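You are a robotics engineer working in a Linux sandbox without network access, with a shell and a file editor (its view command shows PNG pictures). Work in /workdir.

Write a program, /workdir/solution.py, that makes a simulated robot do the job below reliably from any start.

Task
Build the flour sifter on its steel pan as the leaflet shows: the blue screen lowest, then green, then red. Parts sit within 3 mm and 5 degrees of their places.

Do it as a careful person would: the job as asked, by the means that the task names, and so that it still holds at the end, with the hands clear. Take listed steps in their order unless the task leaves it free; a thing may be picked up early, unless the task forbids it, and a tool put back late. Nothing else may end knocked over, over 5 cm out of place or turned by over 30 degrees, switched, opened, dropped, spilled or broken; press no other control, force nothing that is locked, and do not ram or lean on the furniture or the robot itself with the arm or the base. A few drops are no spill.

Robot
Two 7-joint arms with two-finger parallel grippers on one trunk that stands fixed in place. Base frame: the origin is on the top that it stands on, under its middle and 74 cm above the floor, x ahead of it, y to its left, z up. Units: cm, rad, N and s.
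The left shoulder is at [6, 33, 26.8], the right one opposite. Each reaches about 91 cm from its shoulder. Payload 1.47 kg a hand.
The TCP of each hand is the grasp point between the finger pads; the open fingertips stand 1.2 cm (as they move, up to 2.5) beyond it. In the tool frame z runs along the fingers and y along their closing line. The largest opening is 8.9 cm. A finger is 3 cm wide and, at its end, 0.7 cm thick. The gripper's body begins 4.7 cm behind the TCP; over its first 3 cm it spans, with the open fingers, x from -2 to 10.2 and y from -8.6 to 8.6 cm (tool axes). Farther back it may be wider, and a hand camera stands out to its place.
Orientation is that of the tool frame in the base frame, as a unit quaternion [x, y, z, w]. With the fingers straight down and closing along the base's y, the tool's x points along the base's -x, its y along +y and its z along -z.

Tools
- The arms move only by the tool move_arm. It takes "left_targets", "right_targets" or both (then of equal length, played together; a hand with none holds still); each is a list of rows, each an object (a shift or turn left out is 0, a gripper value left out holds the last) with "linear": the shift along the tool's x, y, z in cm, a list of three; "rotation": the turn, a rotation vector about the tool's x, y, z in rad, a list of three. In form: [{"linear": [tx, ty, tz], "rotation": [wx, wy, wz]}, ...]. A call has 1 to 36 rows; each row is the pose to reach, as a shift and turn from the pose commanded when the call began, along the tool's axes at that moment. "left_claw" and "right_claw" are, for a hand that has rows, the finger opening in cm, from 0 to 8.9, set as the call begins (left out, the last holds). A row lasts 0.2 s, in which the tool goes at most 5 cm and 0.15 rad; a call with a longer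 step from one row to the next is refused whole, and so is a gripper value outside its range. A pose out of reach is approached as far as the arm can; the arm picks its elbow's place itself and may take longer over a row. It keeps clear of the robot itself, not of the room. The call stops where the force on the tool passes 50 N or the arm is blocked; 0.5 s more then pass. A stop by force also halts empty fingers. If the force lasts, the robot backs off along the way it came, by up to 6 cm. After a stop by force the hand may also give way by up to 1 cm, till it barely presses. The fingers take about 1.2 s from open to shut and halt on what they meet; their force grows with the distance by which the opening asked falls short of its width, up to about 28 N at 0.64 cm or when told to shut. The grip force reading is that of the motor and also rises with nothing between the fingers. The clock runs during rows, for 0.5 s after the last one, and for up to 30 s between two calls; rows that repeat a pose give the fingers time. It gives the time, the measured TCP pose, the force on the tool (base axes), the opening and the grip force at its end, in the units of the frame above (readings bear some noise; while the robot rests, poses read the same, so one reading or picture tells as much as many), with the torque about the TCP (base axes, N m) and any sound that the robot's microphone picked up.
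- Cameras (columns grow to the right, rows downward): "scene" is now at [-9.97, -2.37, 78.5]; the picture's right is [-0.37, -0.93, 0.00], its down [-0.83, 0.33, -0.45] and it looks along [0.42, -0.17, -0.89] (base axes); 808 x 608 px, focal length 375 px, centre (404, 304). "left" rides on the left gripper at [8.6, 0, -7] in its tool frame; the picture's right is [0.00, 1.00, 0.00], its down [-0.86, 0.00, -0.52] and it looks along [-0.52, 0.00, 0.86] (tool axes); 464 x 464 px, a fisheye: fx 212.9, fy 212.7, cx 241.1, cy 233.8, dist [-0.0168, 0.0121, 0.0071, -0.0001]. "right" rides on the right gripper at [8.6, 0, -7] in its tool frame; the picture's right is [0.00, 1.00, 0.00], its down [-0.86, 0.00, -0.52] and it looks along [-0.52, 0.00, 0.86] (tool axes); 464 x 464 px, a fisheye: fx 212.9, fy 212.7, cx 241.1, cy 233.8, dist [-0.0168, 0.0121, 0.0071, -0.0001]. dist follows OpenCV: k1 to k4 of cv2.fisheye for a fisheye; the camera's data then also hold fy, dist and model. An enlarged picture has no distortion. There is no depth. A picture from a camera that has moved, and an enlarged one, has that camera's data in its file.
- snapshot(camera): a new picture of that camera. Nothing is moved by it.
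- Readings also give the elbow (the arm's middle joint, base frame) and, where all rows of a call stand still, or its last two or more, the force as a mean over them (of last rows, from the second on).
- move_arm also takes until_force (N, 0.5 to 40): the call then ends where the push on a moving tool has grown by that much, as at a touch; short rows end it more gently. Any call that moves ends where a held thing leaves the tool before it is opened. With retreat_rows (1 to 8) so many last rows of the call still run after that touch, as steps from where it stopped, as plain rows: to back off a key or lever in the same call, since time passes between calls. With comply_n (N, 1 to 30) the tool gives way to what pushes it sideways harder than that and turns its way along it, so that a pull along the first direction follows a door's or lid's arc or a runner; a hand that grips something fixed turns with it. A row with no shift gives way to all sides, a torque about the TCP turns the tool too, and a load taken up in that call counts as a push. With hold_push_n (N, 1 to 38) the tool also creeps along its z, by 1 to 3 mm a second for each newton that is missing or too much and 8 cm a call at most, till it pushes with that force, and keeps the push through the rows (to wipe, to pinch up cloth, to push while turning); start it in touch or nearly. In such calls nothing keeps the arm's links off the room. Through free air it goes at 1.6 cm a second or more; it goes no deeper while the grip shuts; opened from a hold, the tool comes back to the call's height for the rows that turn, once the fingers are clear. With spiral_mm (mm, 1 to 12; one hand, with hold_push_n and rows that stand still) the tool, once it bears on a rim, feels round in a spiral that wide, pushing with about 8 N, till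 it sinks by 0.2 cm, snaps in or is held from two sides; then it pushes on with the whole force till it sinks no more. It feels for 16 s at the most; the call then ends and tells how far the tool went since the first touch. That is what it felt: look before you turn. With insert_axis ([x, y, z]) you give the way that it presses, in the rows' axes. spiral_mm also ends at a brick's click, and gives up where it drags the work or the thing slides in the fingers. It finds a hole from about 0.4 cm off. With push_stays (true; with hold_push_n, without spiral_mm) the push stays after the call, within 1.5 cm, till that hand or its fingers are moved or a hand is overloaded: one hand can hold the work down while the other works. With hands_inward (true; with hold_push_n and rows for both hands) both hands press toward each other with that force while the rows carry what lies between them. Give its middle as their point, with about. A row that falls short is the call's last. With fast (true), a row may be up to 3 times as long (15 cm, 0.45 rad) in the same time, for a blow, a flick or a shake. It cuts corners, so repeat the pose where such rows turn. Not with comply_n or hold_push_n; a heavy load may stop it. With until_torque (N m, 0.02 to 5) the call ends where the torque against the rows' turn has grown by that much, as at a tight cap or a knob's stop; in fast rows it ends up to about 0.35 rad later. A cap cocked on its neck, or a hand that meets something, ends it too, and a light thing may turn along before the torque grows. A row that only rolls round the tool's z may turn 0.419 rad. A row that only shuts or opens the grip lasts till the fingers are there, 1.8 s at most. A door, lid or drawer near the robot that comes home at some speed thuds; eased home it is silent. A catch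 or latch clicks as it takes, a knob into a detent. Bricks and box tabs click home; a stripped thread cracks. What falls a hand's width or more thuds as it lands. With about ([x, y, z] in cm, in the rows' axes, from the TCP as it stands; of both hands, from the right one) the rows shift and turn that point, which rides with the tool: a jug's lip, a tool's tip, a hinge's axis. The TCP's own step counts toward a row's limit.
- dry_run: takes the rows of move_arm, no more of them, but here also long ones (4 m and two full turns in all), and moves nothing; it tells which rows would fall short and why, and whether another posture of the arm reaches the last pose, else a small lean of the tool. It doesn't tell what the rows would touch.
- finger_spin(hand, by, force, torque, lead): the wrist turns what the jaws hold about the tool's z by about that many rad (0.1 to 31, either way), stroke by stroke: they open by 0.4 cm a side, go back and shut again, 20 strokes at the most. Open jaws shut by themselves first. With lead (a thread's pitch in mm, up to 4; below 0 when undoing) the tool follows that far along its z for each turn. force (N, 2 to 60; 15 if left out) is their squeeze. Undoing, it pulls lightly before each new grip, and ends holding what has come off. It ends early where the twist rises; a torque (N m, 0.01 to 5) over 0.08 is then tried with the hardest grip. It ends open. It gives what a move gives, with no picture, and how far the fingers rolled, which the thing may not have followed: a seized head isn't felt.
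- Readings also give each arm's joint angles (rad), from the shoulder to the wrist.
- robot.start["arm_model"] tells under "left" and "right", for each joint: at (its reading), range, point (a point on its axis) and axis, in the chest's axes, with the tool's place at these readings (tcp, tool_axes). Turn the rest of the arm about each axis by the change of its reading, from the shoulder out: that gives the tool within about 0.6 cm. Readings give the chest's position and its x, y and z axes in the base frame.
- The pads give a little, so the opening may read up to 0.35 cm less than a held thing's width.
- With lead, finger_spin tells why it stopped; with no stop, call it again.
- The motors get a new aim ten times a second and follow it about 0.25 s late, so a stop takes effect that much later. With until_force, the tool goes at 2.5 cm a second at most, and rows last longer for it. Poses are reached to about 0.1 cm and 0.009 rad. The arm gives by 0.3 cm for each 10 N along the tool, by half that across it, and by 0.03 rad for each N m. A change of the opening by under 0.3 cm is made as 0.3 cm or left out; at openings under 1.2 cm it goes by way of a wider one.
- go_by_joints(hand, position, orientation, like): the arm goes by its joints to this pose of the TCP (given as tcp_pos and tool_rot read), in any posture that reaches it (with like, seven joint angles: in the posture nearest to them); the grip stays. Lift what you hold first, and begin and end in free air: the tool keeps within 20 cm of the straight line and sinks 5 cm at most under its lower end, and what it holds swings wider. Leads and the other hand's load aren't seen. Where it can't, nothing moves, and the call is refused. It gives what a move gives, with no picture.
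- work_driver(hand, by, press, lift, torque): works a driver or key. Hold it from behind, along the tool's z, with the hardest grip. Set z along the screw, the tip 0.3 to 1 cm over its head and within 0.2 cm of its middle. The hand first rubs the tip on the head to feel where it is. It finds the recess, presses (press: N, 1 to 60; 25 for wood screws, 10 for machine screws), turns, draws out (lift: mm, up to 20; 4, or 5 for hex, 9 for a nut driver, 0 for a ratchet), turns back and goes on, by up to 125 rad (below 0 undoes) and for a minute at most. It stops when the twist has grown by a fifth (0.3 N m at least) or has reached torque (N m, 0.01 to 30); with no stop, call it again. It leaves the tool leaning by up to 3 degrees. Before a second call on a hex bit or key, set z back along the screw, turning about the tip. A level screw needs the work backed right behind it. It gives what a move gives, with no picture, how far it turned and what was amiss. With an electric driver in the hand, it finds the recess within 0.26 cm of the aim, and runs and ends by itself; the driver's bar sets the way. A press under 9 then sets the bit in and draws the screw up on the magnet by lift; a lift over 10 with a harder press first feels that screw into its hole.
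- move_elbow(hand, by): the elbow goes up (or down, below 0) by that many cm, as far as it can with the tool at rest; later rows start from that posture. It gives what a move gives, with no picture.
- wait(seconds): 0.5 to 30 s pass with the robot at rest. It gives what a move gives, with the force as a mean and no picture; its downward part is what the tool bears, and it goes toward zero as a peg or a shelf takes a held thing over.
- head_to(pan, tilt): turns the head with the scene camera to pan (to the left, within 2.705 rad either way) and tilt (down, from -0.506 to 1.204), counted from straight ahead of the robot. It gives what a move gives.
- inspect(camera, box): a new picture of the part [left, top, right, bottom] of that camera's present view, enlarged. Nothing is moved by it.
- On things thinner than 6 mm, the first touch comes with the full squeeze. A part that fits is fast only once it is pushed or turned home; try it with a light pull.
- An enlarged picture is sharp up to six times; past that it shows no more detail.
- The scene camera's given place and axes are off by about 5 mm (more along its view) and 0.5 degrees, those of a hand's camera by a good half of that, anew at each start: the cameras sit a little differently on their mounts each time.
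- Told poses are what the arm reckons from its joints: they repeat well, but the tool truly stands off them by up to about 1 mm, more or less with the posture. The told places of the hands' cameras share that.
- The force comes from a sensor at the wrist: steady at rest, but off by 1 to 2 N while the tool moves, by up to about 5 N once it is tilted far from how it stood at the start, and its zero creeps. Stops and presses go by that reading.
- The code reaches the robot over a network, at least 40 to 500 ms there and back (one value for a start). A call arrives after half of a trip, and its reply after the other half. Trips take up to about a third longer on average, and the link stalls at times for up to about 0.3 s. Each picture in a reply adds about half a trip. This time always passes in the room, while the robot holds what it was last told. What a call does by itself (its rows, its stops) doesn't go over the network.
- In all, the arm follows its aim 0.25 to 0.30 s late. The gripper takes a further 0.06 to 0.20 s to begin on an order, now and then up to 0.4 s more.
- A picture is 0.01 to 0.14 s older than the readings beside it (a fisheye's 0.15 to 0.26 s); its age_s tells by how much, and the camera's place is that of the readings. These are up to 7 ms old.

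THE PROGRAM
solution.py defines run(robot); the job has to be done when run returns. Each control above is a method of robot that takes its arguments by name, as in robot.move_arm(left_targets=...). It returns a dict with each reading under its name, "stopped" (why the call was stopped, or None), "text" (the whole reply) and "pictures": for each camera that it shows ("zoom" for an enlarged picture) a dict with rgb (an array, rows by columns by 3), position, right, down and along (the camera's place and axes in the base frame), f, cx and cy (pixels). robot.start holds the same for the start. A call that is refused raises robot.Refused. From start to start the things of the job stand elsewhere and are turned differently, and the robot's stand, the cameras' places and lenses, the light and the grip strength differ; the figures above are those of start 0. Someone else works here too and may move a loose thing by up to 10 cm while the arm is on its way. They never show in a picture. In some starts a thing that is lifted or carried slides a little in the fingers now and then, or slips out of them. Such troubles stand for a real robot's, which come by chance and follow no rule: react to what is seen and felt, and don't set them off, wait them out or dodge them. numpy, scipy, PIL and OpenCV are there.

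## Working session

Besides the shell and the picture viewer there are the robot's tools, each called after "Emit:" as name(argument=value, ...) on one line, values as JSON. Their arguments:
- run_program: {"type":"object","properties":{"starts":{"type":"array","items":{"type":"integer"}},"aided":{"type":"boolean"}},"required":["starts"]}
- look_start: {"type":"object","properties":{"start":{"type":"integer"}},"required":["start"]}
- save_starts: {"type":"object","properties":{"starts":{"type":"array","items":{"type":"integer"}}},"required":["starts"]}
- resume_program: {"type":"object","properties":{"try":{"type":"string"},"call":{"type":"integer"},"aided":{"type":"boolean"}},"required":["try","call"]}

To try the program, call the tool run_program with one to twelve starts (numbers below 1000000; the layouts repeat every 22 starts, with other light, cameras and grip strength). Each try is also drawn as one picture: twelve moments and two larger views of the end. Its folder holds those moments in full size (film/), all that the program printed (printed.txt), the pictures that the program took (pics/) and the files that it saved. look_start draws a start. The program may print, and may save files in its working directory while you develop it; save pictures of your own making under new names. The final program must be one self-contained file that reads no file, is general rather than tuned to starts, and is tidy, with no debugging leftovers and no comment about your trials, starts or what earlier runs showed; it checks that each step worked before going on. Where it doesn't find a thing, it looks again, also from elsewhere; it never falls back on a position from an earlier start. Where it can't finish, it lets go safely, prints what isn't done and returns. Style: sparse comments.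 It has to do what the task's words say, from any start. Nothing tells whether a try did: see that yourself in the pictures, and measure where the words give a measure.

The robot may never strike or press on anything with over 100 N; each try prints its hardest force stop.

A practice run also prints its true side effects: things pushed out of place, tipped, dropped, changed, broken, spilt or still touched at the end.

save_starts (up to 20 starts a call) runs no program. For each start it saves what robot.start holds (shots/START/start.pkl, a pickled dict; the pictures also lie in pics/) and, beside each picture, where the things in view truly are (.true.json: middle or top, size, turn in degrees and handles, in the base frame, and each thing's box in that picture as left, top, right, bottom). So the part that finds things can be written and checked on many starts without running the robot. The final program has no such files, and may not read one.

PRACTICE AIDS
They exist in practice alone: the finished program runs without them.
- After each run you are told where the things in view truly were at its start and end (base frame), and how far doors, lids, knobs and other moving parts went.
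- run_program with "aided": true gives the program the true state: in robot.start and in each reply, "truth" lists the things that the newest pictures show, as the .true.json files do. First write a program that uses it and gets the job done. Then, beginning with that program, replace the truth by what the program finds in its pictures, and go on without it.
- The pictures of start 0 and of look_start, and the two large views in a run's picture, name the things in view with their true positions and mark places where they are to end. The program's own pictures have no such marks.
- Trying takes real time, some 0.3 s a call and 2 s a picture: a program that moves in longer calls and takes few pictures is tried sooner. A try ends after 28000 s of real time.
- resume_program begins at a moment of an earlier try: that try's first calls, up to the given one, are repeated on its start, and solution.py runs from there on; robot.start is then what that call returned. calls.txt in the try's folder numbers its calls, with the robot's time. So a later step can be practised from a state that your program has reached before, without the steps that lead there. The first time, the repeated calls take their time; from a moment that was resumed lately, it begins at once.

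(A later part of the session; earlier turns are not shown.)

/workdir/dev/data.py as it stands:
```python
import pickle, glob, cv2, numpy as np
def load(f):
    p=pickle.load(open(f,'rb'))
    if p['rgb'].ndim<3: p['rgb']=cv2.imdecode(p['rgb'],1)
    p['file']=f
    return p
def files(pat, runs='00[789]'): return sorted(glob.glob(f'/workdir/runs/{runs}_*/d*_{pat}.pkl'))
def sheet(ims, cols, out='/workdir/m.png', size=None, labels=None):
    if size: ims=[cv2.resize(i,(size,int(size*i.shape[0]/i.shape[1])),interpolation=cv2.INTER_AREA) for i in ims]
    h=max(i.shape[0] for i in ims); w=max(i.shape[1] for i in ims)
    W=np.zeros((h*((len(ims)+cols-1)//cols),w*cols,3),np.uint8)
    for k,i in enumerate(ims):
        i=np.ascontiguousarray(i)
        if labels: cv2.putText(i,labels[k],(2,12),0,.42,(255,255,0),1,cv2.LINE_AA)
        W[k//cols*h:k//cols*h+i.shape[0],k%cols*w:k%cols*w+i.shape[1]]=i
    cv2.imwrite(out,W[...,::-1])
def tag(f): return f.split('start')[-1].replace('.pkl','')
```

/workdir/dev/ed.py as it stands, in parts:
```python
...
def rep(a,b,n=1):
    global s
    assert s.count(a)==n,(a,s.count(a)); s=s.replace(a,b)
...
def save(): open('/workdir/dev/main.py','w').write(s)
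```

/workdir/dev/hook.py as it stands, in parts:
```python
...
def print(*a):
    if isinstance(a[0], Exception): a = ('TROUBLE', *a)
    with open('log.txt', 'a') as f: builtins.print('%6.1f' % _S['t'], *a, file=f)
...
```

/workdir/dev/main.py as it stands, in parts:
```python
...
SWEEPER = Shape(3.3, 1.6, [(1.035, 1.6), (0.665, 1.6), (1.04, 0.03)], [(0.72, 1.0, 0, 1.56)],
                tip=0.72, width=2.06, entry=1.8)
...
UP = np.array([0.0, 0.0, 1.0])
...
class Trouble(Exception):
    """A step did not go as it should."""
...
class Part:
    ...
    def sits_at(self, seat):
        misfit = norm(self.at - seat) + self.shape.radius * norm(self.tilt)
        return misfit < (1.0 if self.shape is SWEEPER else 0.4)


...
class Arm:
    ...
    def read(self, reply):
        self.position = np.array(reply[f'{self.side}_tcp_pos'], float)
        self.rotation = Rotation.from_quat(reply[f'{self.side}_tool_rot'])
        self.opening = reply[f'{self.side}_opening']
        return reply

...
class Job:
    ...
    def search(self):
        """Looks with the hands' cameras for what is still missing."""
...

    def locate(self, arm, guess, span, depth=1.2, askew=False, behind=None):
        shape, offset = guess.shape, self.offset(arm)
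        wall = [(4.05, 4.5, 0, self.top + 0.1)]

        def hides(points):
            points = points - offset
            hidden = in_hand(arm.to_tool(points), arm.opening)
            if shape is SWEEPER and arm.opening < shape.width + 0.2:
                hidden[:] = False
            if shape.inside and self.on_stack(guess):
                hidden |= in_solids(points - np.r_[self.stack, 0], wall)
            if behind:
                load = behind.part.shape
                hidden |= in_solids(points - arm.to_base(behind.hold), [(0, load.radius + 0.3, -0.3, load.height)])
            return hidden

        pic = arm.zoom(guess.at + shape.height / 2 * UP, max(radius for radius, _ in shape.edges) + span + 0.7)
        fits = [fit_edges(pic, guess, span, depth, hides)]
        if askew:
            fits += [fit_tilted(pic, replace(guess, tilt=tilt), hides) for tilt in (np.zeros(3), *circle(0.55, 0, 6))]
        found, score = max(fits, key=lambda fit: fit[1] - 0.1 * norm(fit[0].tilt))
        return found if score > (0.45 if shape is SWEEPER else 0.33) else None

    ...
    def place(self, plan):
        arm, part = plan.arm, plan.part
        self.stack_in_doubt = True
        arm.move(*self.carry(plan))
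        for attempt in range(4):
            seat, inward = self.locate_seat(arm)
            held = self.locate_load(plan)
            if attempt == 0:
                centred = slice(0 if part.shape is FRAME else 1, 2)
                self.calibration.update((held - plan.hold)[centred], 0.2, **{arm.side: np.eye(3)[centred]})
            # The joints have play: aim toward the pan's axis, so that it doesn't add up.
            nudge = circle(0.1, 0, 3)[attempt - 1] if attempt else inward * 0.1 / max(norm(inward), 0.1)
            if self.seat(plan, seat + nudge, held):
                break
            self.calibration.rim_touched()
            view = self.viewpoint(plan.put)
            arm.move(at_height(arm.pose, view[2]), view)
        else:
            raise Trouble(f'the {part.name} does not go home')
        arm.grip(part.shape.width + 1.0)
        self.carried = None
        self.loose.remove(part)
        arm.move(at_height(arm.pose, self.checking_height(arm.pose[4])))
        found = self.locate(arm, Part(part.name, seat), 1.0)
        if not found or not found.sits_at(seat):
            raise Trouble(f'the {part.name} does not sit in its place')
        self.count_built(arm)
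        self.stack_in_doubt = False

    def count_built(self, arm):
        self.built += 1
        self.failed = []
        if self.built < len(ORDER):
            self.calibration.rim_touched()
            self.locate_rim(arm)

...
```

```bash
cd /workdir && cat dev/hook.py && cat dev/fault.py && cat dev/mk.sh && cat dev/lg.sh && cat dev/sh.py && ls runs/018_start68 | head -100
```

```text
# ---------------- development logging ----------------
import builtins, pickle, time, traceback
np.set_printoptions(precision=2, suppress=True, linewidth=200)
_S = dict(n=0, t=0, truth=None, robot=None)
def print(*a):
    if isinstance(a[0], Exception): a = ('TROUBLE', *a)
    with open('log.txt', 'a') as f: builtins.print('%6.1f' % _S['t'], *a, file=f)
def _keep(tag, pic, **kw):
    _S['n'] += 1; d = dict(pic, truth=_S['truth'], **kw); d['rgb'] = cv2.imencode('.png', pic['rgb'])[1]
    pickle.dump(d, open('d%03d_%s.pkl' % (_S['n'], tag), 'wb'))
class _Robot:
    def __init__(s, r): s.r = r; s.start = r.start; s.Refused = r.Refused
    def __getattr__(s, k):
        f = getattr(s.r, k)
        def g(**a):
            try: o = f(**a)
            except s.Refused as e: print('   REFUSED', k, str(e)[:200]); raise
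            _S['t'] = o.get('time_s', _S['t']); _S['truth'] = o.get('truth')
            if k == 'dry_run':
                if not o['text'].startswith('every'): print('   dry:', o['text'][:160])
            else:
                ex = [l for l in o['text'].split('\n') if 'heard' in l or 'as far as' in l]
                if ex or (o.get('stopped') and 'until_force' not in a): print('   NOTE', k, o.get('stopped'), [e[:200] for e in ex])
            return o
        return g
_fit, _loc, _L = fit_edges, Job.locate, []
def fit_edges(pic, guess, span, depth, hides):
    r = _fit(pic, guess, span, depth, hides); _L.append((r[1], pic, r[0])); return r
def _locate(s, arm, guess, span, *a, **k):
    _L.clear(); r = _loc(s, arm, guess, span, *a, **k); sc, pic, f = max(_L, key=lambda e: e[0] + (e[2] is r)); name = guess.name.split()[0]
    _keep('fit_' + name, pic, guess=guess.at, at=f.at, tilt=f.tilt, score=sc, span=span)
    print('   fit', _S['n'], name, f.at, 'd', f.at - guess.at, 'tilt', np.degrees(f.tilt[:2]).round(1), 'f', round(pic['f']), 'score %.2f' % sc); return r
Job.locate = _locate
_ov = Overview.__init__
def _init(s, pic): _keep('view', pic); _ov(s, pic)
Overview.__init__ = _init
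def _wrap(cls, name, after):
    f = getattr(cls, name)
    def g(s, *a, **k):
        r = f(s, *a, **k); after(s, r, *a); return r
    setattr(cls, name, g)
_wrap(Job, 'take_in', lambda s, r, v: print('  view', _S['n'], 'stack', s.stack, ' '.join(f'{p.name}{p.at[:2].round()}' for p in s.loose), 'missing', [n for n in SHAPES if s.wanted(n) > 0]))
_wrap(Job, 'survey', lambda s, r: print('  leaflets', s.leaflets, 'clutter', np.round(s.clutter).tolist()))
_wrap(Job, 'choose', lambda s, p, n: print('==', s.built, n, p.arm.side, 'grasp', p.grasp, 'put', p.put, 'clear %.1f' % s.clearance([p.grasp], hand_points(p.part.shape.width + 2.2), p.part), ))
_wrap(Job, 'locate_load', lambda s, r, p, *_: print('   held', r - p.hold - s.calibration[p.arm.side], 'o', p.arm.opening))
_wrap(Job, 'seat', lambda s, r, p, seat, held: print('   seat', r, p.arm.to_base(held) - seat, '' if r else 'HIGH'))
def _drift(s, r, arm):
    T = _S['truth'] or []; pan = [t['centre'] for t in T if 'pan' in t['name']]; fr = [t['centre'] for t in T if 'frame' in t['name'] and abs(t['foot_top_z'][1] - s.top) < .3 and norm(t['centre'][:2] - s.stack) < 2]
    print('   drift', s.stack - s.calibration['pan'], 'true', (np.array(fr[0]) - pan[0])[:2] if pan and fr else '')
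_wrap(Job, 'locate_rim', _drift)
def _err(tag):
    def f(s, r, *w):
        e = s.position - w[-1][:3]; a = s.azimuth(s.position); c, n = np.cos(a), np.sin(a)
        with open('err.txt', 'a') as o: builtins.print(tag, s.side, bool(r), e[0] * c + e[1] * n, e[1] * c - e[0] * n, e[2], file=o)
    return f
_wrap(Arm, 'lower', _err('lower')); _wrap(Arm, 'move', _err('move'))
_run = run
def run(robot):
    t = time.process_time()
    try: _run(_Robot(robot))
    except Exception: print('CRASH', traceback.format_exc()); builtins.print('CRASH')
    print('cpu %.1f' % (time.process_time() - t))

# ---------------- injected faults ----------------
_SETS = _SETS_
_F = {}
_place, _seat, _add = Job.place, Job.seat, Job.add_part
def _fault(s, kind):
    if _F.get(s.built) == kind: print('   INJECT', kind); del _F[s.built]; return True
def _drop(plan):
    plan.arm.grip(plan.part.shape.width + 1.2); plan.arm.grip(0); raise Trouble('dropped')
def place(s, plan):
    if _fault(s, 'lift'): plan.arm.move(raised(plan.grasp, 6)); _drop(plan)
    if _fault(s, 'high'): plan.arm.move(*s.carry(plan)[:2]); _drop(plan)
    if _fault(s, 'view'): plan.arm.move(*s.carry(plan)); _drop(plan)
    return _place(s, plan)
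def seat(s, plan, at, held):
    if _fault(s, 'hover'):
        put = plan.arm.bringing(held, at, *plan.put[3:]); plan.arm.move(at_height(put, plan.arm.position[2]), raised(put, plan.part.shape.entry + .5)); _drop(plan)
    if _fault(s, 'perch'): _seat(s, plan, at + [.3, .4, 0], held); return True
    if _fault(s, 'off'): return _seat(s, plan, at + [-.3, .3, 0], held)
    return _seat(s, plan, at, held)
def add_part(s):
    if _fault(s, 'stack'): s.calibration.state[:4] += [-3, 5, -3, 5]
    return _add(s)
Job.place, Job.seat, Job.add_part = place, seat, add_part
_run2 = run
def run(robot):
    k = int(robot.start['pictures']['scene']['rgb'].sum()) % len(_SETS); _F.update(_SETS[k]); print('FAULTS', _SETS[k]); _run2(robot)
#!/bin/bash
cd /workdir/dev; (cat main.py hook.py; [ -n "$1" ] && sed "s/_SETS_/$1/" fault.py) > ../solution.py; true
#!/bin/bash
# short report of troubles
for d in "$@"; do echo "## $d $(tail -2 $d/log.txt | cut -c8-60 | tr '\n' ' ')"; grep -E "NOTE|REFUSED|HIGH|CRASH|TROUBLE|INJECT|Error" $d/log.txt | cut -c1-150; done
import sys; sys.path.insert(0,'/workdir/dev')
from data import *
import main as M
def draw(f,size=600):
    p=load(f); im=p['rgb']; s=size/im.shape[1]; im=cv2.resize(im,None,fx=s,fy=s,interpolation=cv2.INTER_CUBIC)
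    if 'at' in p:
        sh={k.split()[0]:v for k,v in M.SHAPES.items()}[f[:-4].split('_')[-1]]
        for r,z in sh.edges:
            for u,v in (M.project(p,p['at']+M.Rotation.from_rotvec(p.get('tilt',np.zeros(3))).apply(M.circle(r,z,48)))+.5)*s-.5: cv2.circle(im,(int(u*16),int(v*16)),14,(0,255,0),-1,cv2.LINE_AA,4)
    return im,tag(f)+(' %.2f'%p['score'] if 'score' in p else '')
if __name__=='__main__':
    fs=[]
    for a in sys.argv[1:]:
        run,ns=a.split(':')
        for n in ns.split(','): fs+=glob.glob(f'/workdir/runs/{run}/d{int(n):03d}_*.pkl')
    L=[draw(f,600 if len(fs)<=6 else 440) for f in fs]
    sheet([l[0] for l in L],min(len(L),3 if len(fs)<=6 else 4),labels=[l[1] for l in L])
calls.txt
d001_view.pkl
d002_fit_frame.pkl
d003_fit_pan.pkl
d004_fit_frame.pkl
d005_fit_frame.pkl
d006_fit_frame.pkl
d007_view.pkl
d008_fit_frame.pkl
d009_fit_frame.pkl
d010_fit_frame.pkl
d011_fit_pan.pkl
d012_fit_frame.pkl
d013_fit_frame.pkl
d014_fit_frame.pkl
d015_fit_pan.pkl
d016_fit_blue.pkl
d017_fit_pan.pkl
d018_fit_blue.pkl
d019_fit_blue.pkl
d020_view.pkl
d021_fit_pan.pkl
d022_fit_blue.pkl
d023_fit_pan.pkl
d024_fit_blue.pkl
d025_fit_blue.pkl
d026_fit_pan.pkl
d027_fit_sweeper.pkl
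d028_fit_pan.pkl
d029_fit_blue.pkl
d030_fit_sweeper.pkl
d031_fit_sweeper.pkl
d032_fit_sweeper.pkl
d033_view.pkl
d034_fit_sweeper.pkl
d035_fit_sweeper.pkl
d036_fit_sweeper.pkl
d037_fit_pan.pkl
d038_fit_blue.pkl
d039_fit_sweeper.pkl
d040_fit_sweeper.pkl
d041_fit_pan.pkl
d042_fit_frame.pkl
d043_fit_pan.pkl
d044_view.pkl
d045_fit_pan.pkl
d046_view.pkl
d047_fit_pan.pkl
d048_fit_frame.pkl
d049_fit_pan.pkl
d050_fit_frame.pkl
d051_fit_frame.pkl
d052_fit_pan.pkl
d053_fit_green.pkl
d054_fit_pan.pkl
d055_fit_green.pkl
d056_fit_green.pkl
d057_fit_pan.pkl
d058_fit_sweeper.pkl
d059_fit_pan.pkl
d060_fit_green.pkl
d061_fit_sweeper.pkl
d062_view.pkl
d063_fit_sweeper.pkl
d064_fit_pan.pkl
d065_fit_frame.pkl
d066_fit_pan.pkl
d067_fit_frame.pkl
d068_fit_frame.pkl
d069_fit_frame.pkl
d070_view.pkl
d071_fit_frame.pkl
d072_fit_frame.pkl
d073_fit_frame.pkl
d074_fit_pan.pkl
d075_fit_frame.pkl
d076_fit_frame.pkl
d077_fit_pan.pkl
d078_fit_red.pkl
d079_fit_pan.pkl
d080_fit_red.pkl
d081_fit_red.pkl
d082_fit_pan.pkl
d083_fit_sweeper.pkl
d084_fit_pan.pkl
d085_fit_red.pkl
d086_fit_sweeper.pkl
d087_fit_sweeper.pkl
d088_fit_pan.pkl
d089_fit_lid.pkl
d090_fit_pan.pkl
d091_fit_lid.pkl
d092_fit_lid.pkl
d093_fit_lid.pkl
err.txt
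film
film.png
log.txt
pics
printed.txt
```

```bash
cd /workdir && tail -n 30 runs/018_start68/log.txt
```

```text
 630.9    fit 80 red [23.71 -4.81 18.48] d [0.04 0.04 0.02] tilt [0.2 0.8] f 438 score 0.65
 630.9    held [ 0.05 -0.   -0.03] o 1.22
 637.1    seat True [ 0.04 -0.02 -0.03] 
 640.2    fit 81 red [25.94 -2.37 10.05] d [-0.03  0.05  0.03] tilt [-0.  0.] f 716 score 0.65
 640.2    fit 82 pan [25.91 -2.43  9.41] d [-0.06 -0.    0.01] tilt [-0.3  0.3] f 573 score 0.72
 640.2    drift [-0.07 -0.06] true [-0.1 -0.1]
 644.4 == 9 sweeper right grasp [  6.8  -19.94   3.35   1.57  -0.35] put [26.9  -1.45 14.25  1.05 -0.35] clear 3.7
 651.0    fit 83 sweeper [  6.46 -21.14  -0.52] d [-0.12  0.22 -0.02] tilt [-0.4  0. ] f 985 score 0.81
 660.7    fit 84 pan [26.   -2.57  9.38] d [ 0.01 -0.01 -0.02] tilt [-0.2  0.3] f 415 score 0.70
 660.7    drift [-0.07 -0.06] true [-0.1 -0.1]
 660.7    fit 85 red [26.02 -2.52 10.  ] d [0.02 0.06 0.02] tilt [-0.1  0.1] f 606 score 0.62
 660.7    fit 86 sweeper [24.38 -5.39 18.46] d [0.05 0.04 0.07] tilt [-0.1  0.1] f 1077 score 0.78
 660.7    held [ 0.03  0.02 -0.08] o 2.05
 666.7    seat True [-0.05 -0.01 -0.1 ] 
 670.1    fit 87 sweeper [26.08 -2.42 10.57] d [0.06 0.09 0.17] tilt [-0.5  0.2] f 1553 score 0.80
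 670.1    fit 88 pan [26.03 -2.6   9.4 ] d [ 0.03 -0.04  0.  ] tilt [-0.3  0.3] f 569 score 0.70
 670.1    drift [-0.04 -0.1 ] true [-0.1 -0.1]
 675.3 == 10 lid right grasp [ 35.6  -16.8    3.85   0.52   0.  ] put [26.49 -2.23 16.65  0.79  0.  ] clear 5.6
 681.0    fit 89 lid [ 35.26 -16.54  -0.62] d [0.07 0.24 0.03] tilt [-0.1  0.5] f 532 score 0.72
 691.2    fit 90 pan [26.09 -2.26  9.23] d [-0.    0.06 -0.02] tilt [0.1 0.2] f 383 score 0.74
 691.2    drift [-0.04 -0.07] true [-0.1 -0.1]
 691.2    fit 91 lid [22.29 -6.14 14.91] d [0.05 0.08 0.02] tilt [-0.3  0.5] f 399 score 0.69
 691.2    held [ 0.1  -0.02 -0.02] o 2.2
 691.2    INJECT perch
 695.7    fit 92 lid [26.45 -1.79 12.83] d [ 0.07  0.09 -0.  ] tilt [ 0.8 -0.6] f 399 score 0.64
 695.7    held [ 0.12 -0.01  0.  ] o 2.2
 695.7    seat False [-0.   -0.01  0.72] HIGH
 699.1    fit 93 lid [26.14 -2.16 12.14] d [0.05 0.09 0.01] tilt [ 0.4 -0.4] f 668 score 0.38
 709.8 The sifter is built.
 709.8 cpu 29.6
```

```bash
cd /workdir && python3 dev/sh.py 018_start68:93,92,91 && ls runs | tr '\n' ' ' && cat dev/data.py | head -60
```

```text
003_start0 004_start1 005_start1 006_start2 007_start1 008_start0 008_start10 008_start11 008_start15 008_start17 008_start2 008_start3 008_start6 009_start26 009_start27 009_start29 009_start30 009_start31 009_start34 009_start35 009_start36 009_start38 009_start40 009_start41 009_start42 010_start0 011_start0 012_start1 012_start2 012_start3 012_start4 012_start41 012_start5 012_start7 012_start8 013_start52 013_start53 013_start56 013_start57 013_start58 013_start60 013_start62 013_start63 014_start53 014_start62 014_start64 014_start65 014_start66 014_start67 015_start110 015_start53 015_start66 015_start88 016_start68 016_start69 017_start53 017_start68 018_start53 018_start68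 import pickle, glob, cv2, numpy as np
def load(f):
    p=pickle.load(open(f,'rb'))
    if p['rgb'].ndim<3: p['rgb']=cv2.imdecode(p['rgb'],1)
    p['file']=f
    return p
def files(pat, runs='00[789]'): return sorted(glob.glob(f'/workdir/runs/{runs}_*/d*_{pat}.pkl'))
def sheet(ims, cols, out='/workdir/m.png', size=None, labels=None):
    if size: ims=[cv2.resize(i,(size,int(size*i.shape[0]/i.shape[1])),interpolation=cv2.INTER_AREA) for i in ims]
    h=max(i.shape[0] for i in ims); w=max(i.shape[1] for i in ims)
    W=np.zeros((h*((len(ims)+cols-1)//cols),w*cols,3),np.uint8)
    for k,i in enumerate(ims):
        i=np.ascontiguousarray(i)
        if labels: cv2.putText(i,labels[k],(2,12),0,.42,(255,255,0),1,cv2.LINE_AA)
        W[k//cols*h:k//cols*h+i.shape[0],k%cols*w:k%cols*w+i.shape[1]]=i
    cv2.imwrite(out,W[...,::-1])
def tag(f): return f.split('start')[-1].replace('.pkl','')
```

View /workdir/m.png

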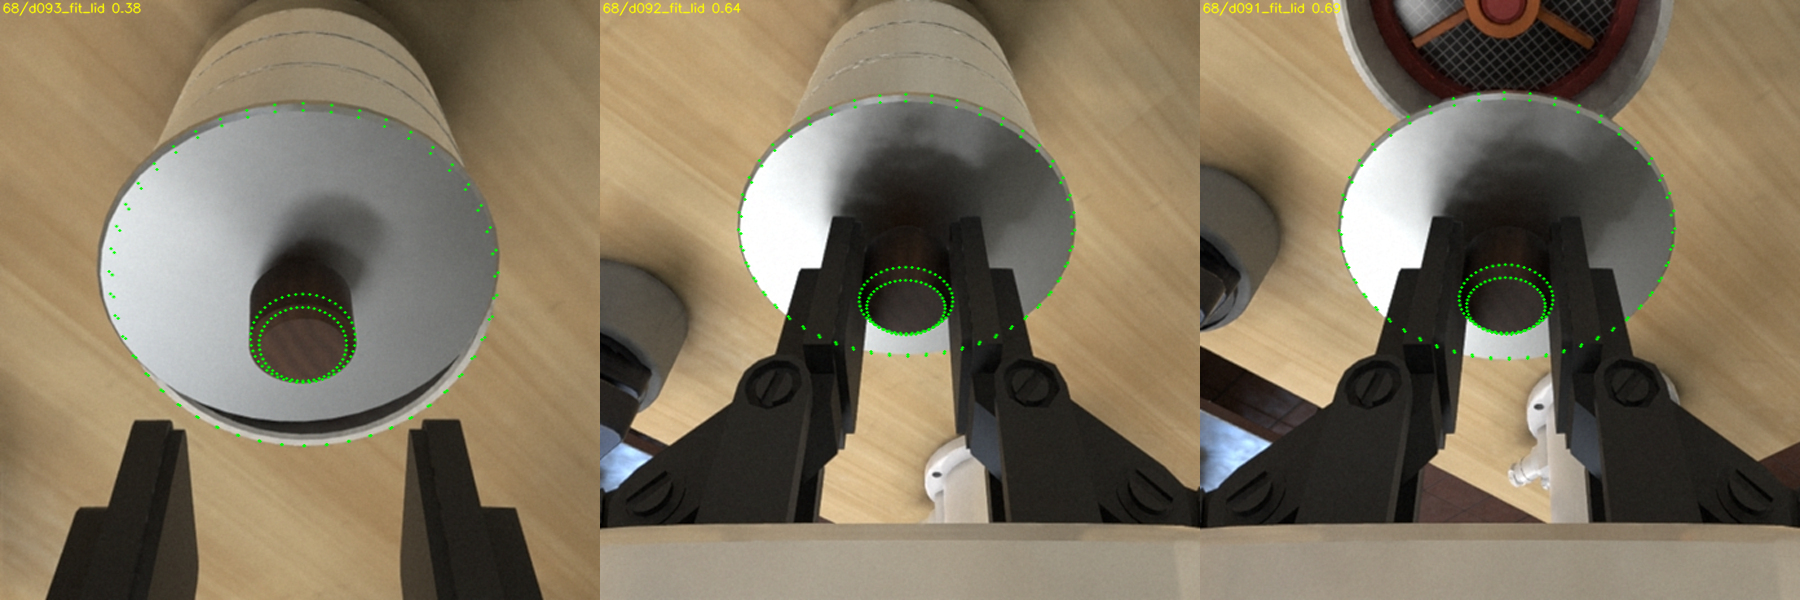

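```bash
cd /workdir && cat > dev/aft.py <<'E'
import glob,re,sys,collections,numpy as np
S=collections.defaultdict(list)
for f in sorted(sum([glob.glob(f'/workdir/runs/{p}_*/log.txt') for p in sys.argv[1:]],[])):
    L=open(f).read().split('\n'); inj=False
    for i,l in enumerate(L):
        if '==' in l: inj=False
        if 'INJECT' in l: inj=True
        if ' seat ' in l and i+1<len(L) and ' fit ' in L[i+1] and ('True' in l or inj):
            m=re.search(r'fit (\d+) (\w+) .* d \[(.*?)\] tilt \[(.*?)\].*score (\S+)',L[i+1])
            if m and m[2]!='pan':
                S[m[2]].append((float(m[5]),np.linalg.norm(np.array(m[3].split(),float)),np.linalg.norm(np.array(m[4].split(),float)),inj,f.split('/')[-2],m[1]))
for k,v in S.items():
    ok=np.array([x[:3] for x in v if not x[3]])
    print(k,len(ok),'score min/5%/med',ok[:,0].min(),np.percentile(ok[:,0],5).round(2),np.median(ok[:,0]),'d max %.2f tilt max %.1f'%(ok[:,1].max(),ok[:,2].max()))
    print('   low',[(x[0],x[4],x[5]) for x in sorted(v) if not x[3]][:4])
    print('   inj',[(x[0],round(x[1],2),round(x[2],1),x[4],x[5]) for x in v if x[3]])
E
python3 dev/aft.py 012 013 014 015 016 017 018
```

```text
frame 6 score min/5%/med 0.65 0.65 0.66 d max 0.16 tilt max 0.5
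   low [(0.65, '018_start53', '13'), (0.65, '018_start68', '76'), (0.66, '018_start68', '14'), (0.66, '017_start53', '60')]
   inj [(0.22, np.float64(0.28), np.float64(0.3), '017_start53', '6'), (0.21, np.float64(1.14), np.float64(0.3), '017_start68', '6'), (0.22, np.float64(0.32), np.float64(0.2), '018_start53', '6'), (0.21, np.float64(1.07), np.float64(0.6), '018_start68', '6'), (0.29, np.float64(0.52), np.float64(0.1), '018_start68', '69')]
blue 2 score min/5%/med 0.61 0.61 0.63 d max 0.16 tilt max 0.2
   low [(0.61, '018_start53', '24'), (0.65, '018_start68', '25')]
   inj [(0.22, np.float64(1.26), np.float64(0.1), '017_start53', '66'), (0.18, np.float64(1.58), np.float64(0.1), '017_start68', '78')]
sweeper 2 score min/5%/med 0.64 0.65 0.72 d max 0.20 tilt max 0.5
   low [(0.64, '018_start68', '40'), (0.8, '018_start68', '87')]
   inj [(0.26, np.float64(1.4), np.float64(0.2), '018_start53', '31'), (0.39, np.float64(0.49), np.float64(0.0), '018_start68', '32')]
green 1 score min/5%/med 0.66 0.66 0.66 d max 0.15 tilt max 0.1
   low [(0.66, '018_start68', '56')]
   inj []
red 1 score min/5%/med 0.65 0.65 0.65 d max 0.07 tilt max 0.0
   low [(0.65, '018_start68', '81')]
   inj []Traceback (most recent call last):
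  File "/workdir/dev/aft.py", line 14, in <module>
    print(k,len(ok),'score min/5%/med',ok[:,0].min(),np.percentile(ok[:,0],5).round(2),np.median(ok[:,0]),'d max %.2f tilt max %.1f'%(ok[:,1].max(),ok[:,2].max()))
                                       ~~^^^^^
IndexError: too many indices for array: array is 1-dimensional, but 2 were indexed
```

```bash
cd /workdir && sed -n 1,30p runs/015_start66/log.txt; for n in frame blue green red sweeper lid; do echo -n "$n: "; cat runs/01[2345]_*/log.txt | grep -A1 " seat True" | grep "fit .* $n " | sed 's/.*score //' | sort -n | awk '{a[NR]=$1} END{print NR, a[1],a[2],a[3],a[int(NR*.1)+1],a[int(NR/2)]}'; done
```

```text
  20.5   view 1 stack [ 36.8 -22.6] green screen[ 46. -12.] blue screen[ 35. -34.] red screen[ 32. -46.] lid[ 47. -35.] sweeper[ 22. -24.] frame[26.  2.] frame[12. -6.] sweeper[44.  2.] sweeper[ 41. -57.] missing ['frame']
  23.4   view 2 stack [ 36.8 -22.6] green screen[ 46. -12.] blue screen[ 35. -34.] red screen[ 32. -46.] lid[ 47. -35.] sweeper[ 22. -24.] frame[26.  2.] frame[12. -6.] sweeper[44.  2.] sweeper[ 41. -57.] frame[ 20. -48.] missing []
  23.4   leaflets (np.float64(54.60000000000005), [array([-45.2,  -2.2]), array([24.2, 63.8])]) clutter [[58.0, 33.0, 3.0], [49.0, 58.0, 3.0], [49.0, 27.0, 2.0], [42.0, 18.0, 4.0], [39.0, 59.0, 2.0], [39.0, 34.0, 2.0], [38.0, 46.0, 9.0]]
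  27.1 == 1 frame right grasp [22.03  3.66  4.5   1.05  0.  ] put [ 34.74 -19.03   7.4    0.52   0.  ] clear 6.5
  33.2    fit 3 frame [24.84  1.81  0.21] d [-0.76  0.21  0.21] score 0.67
  42.4    fit 4 pan [ 36.45 -22.16   0.22] d [-0.35  0.44  0.04] score 0.76
  42.4    drift [0. 0.] true 
  42.4    fit 5 frame [ 31.96 -25.28   5.84] d [-0.08  0.1  -0.06] score 0.53
  42.4    held [-0.02 -0.12  0.06] o 0.53
  46.4    seat True [ 0.02  0.03 -0.03] 
  49.1    fit 6 frame [ 36.43 -22.18   3.12] d [-0.02 -0.02  0.  ] score 0.66
  49.1    fit 7 pan [ 36.41 -22.2    3.5 ] d [-0.04 -0.03 -0.01] score 0.67
  49.1    drift [-0.03 -0.03] true 
  52.5 == 2 blue screen right grasp [ 34.6  -33.8    3.2    1.05   0.  ] put [ 36.46 -22.26   7.1    0.52   0.  ] clear 2.9
  57.6    fit 8 blue [ 34.23 -33.43   0.21] d [-0.3   0.34  0.01] score 0.67
  65.7    fit 9 pan [ 36.42 -22.21   3.53] d [ 0.   -0.01  0.03] score 0.77
  65.7    drift [-0.03 -0.03] true 
  65.7    fit 10 blue [ 31.69 -25.     9.12] d [ 0.02 -0.05  0.04] score 0.74
  65.7    held [-0.01  0.05 -0.04] o 1.19
  71.0    seat True [-0.01 -0.06 -0.06] 
  73.6    fit 11 blue [ 36.47 -22.22   4.12] d [ 0.05 -0.01 -0.02] score 0.68
  73.6    fit 12 pan [ 36.42 -22.2    3.53] d [-0.    0.    0.01] score 0.70
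  73.6    drift [-0.03 -0.03] true 
  77.8 == 3 sweeper right grasp [ 40.6  -56.6    3.22  -0.52   0.  ] put [ 36.46 -22.24   7.52   0.26   0.  ] clear 6.2
  83.1    fit 13 sweeper [ 39.64 -55.77   0.27] d [-0.98  0.77  0.05] score 0.82
  88.2 TROUBLE the sweeper is not between the fingers
  97.3   view 14 stack [ 36.46 -22.24] green screen[ 46. -12.] red screen[ 32. -46.] lid[ 47. -35.] sweeper[ 22. -24.] frame[12. -6.] sweeper[44.  2.] missing ['frame', 'sweeper']
 100.0   view 15 stack [ 36.46 -22.24] green screen[ 46. -12.] red screen[ 32. -46.] lid[ 47. -35.] sweeper[ 22. -24.] frame[12. -6.] sweeper[44.  2.] sweeper[ 32. -60.] frame[ 20. -48.] missing []
 100.0   leaflets (np.float64(54.60000000000005), [array([-45.2,  -2.2]), array([24.2, 63.8])]) clutter [[58.0, 33.0, 3.0], [49.0, 58.0, 3.0], [49.0, 27.0, 2.0], [42.0, 18.0, 4.0], [39.0, 59.0, 2.0], [39.0, 34.0, 2.0], [38.0, 46.0, 9.0]]
 103.7 == 3 sweeper right grasp [ 32.   -59.8    3.22  -0.79   0.  ] put [ 36.46 -22.24   7.52   0.26   0.  ] clear 4.7
frame: 77 0.58 0.60 0.60 0.61 0.66
blue: 77 0.58 0.58 0.59 0.61 0.66
green: 0     
red: 0     
sweeper: 77 0.59 0.59 0.61 0.70 0.75
lid: 25 0.65 0.65 0.68 0.68 0.71
```

```bash
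cd /workdir/dev && cp main.py main_v3.py && cat ed.py && python3 - <<'E'
from ed import *
rep("def locate(self, arm, guess, span, depth=1.2, askew=False, behind=None):","def locate(self, arm, guess, span, depth=1.2, sure=False, askew=False, behind=None):")
rep("return found if score > (0.45 if shape is SWEEPER else 0.33) else None","return found if score > (0.46 if sure or shape is SWEEPER else 0.33) else None")
rep("""        found = self.locate(arm, Part(part.name, seat), 1.0)
        if not found or not found.sits_at(seat):
            raise Trouble(f'the {part.name} does not sit in its place')""","""        found = self.locate(arm, Part(part.name, seat), 1.0, sure=True)
        if not found or not found.sits_at(seat):
            raise Trouble(f'the {part.name} does not sit in its place')""")
rep("""            found = self.locate(arm, Part(part.name, seat), 1.0)
            if found and found.sits_at(seat):
                return self.count_built(arm)
            found = self.locate(arm, Part(part.name, seat + rise * UP), 2.0, rise + 0.6, askew=True)
            if found:
""","""            found = (self.locate(arm, Part(part.name, seat), 1.0, sure=True)
                     or self.locate(arm, Part(part.name, seat + rise * UP), 2.0, rise + 0.6, askew=True))
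            if found and found.sits_at(seat):
                return self.count_built(arm)
            if found:
""")
save()
E
cd .. && dev/mk.sh && python3 -c "import ast;ast.parse(open('solution.py').read())" && grep -n "sure" dev/main.py
```

```text
s=open('/workdir/dev/main.py').read()
def rep(a,b,n=1):
    global s
    assert s.count(a)==n,(a,s.count(a)); s=s.replace(a,b)
def between(a,b,new):
    global s
    i=s.index(a); j=s.index(b,i); s=s[:i]+new+s[j:]
def save(): open('/workdir/dev/main.py','w').write(s)
322:        """The parts that stand on the table, the surest first."""
452:        """How awkward a pose is for this arm; infinite where it is surely out of reach."""
668:    def locate(self, arm, guess, span, depth=1.2, sure=False, askew=False, behind=None):
689:        return found if score > (0.46 if sure or shape is SWEEPER else 0.33) else None
852:        found = self.locate(arm, Part(part.name, seat), 1.0, sure=True)
882:            found = (self.locate(arm, Part(part.name, seat), 1.0, sure=True)
```

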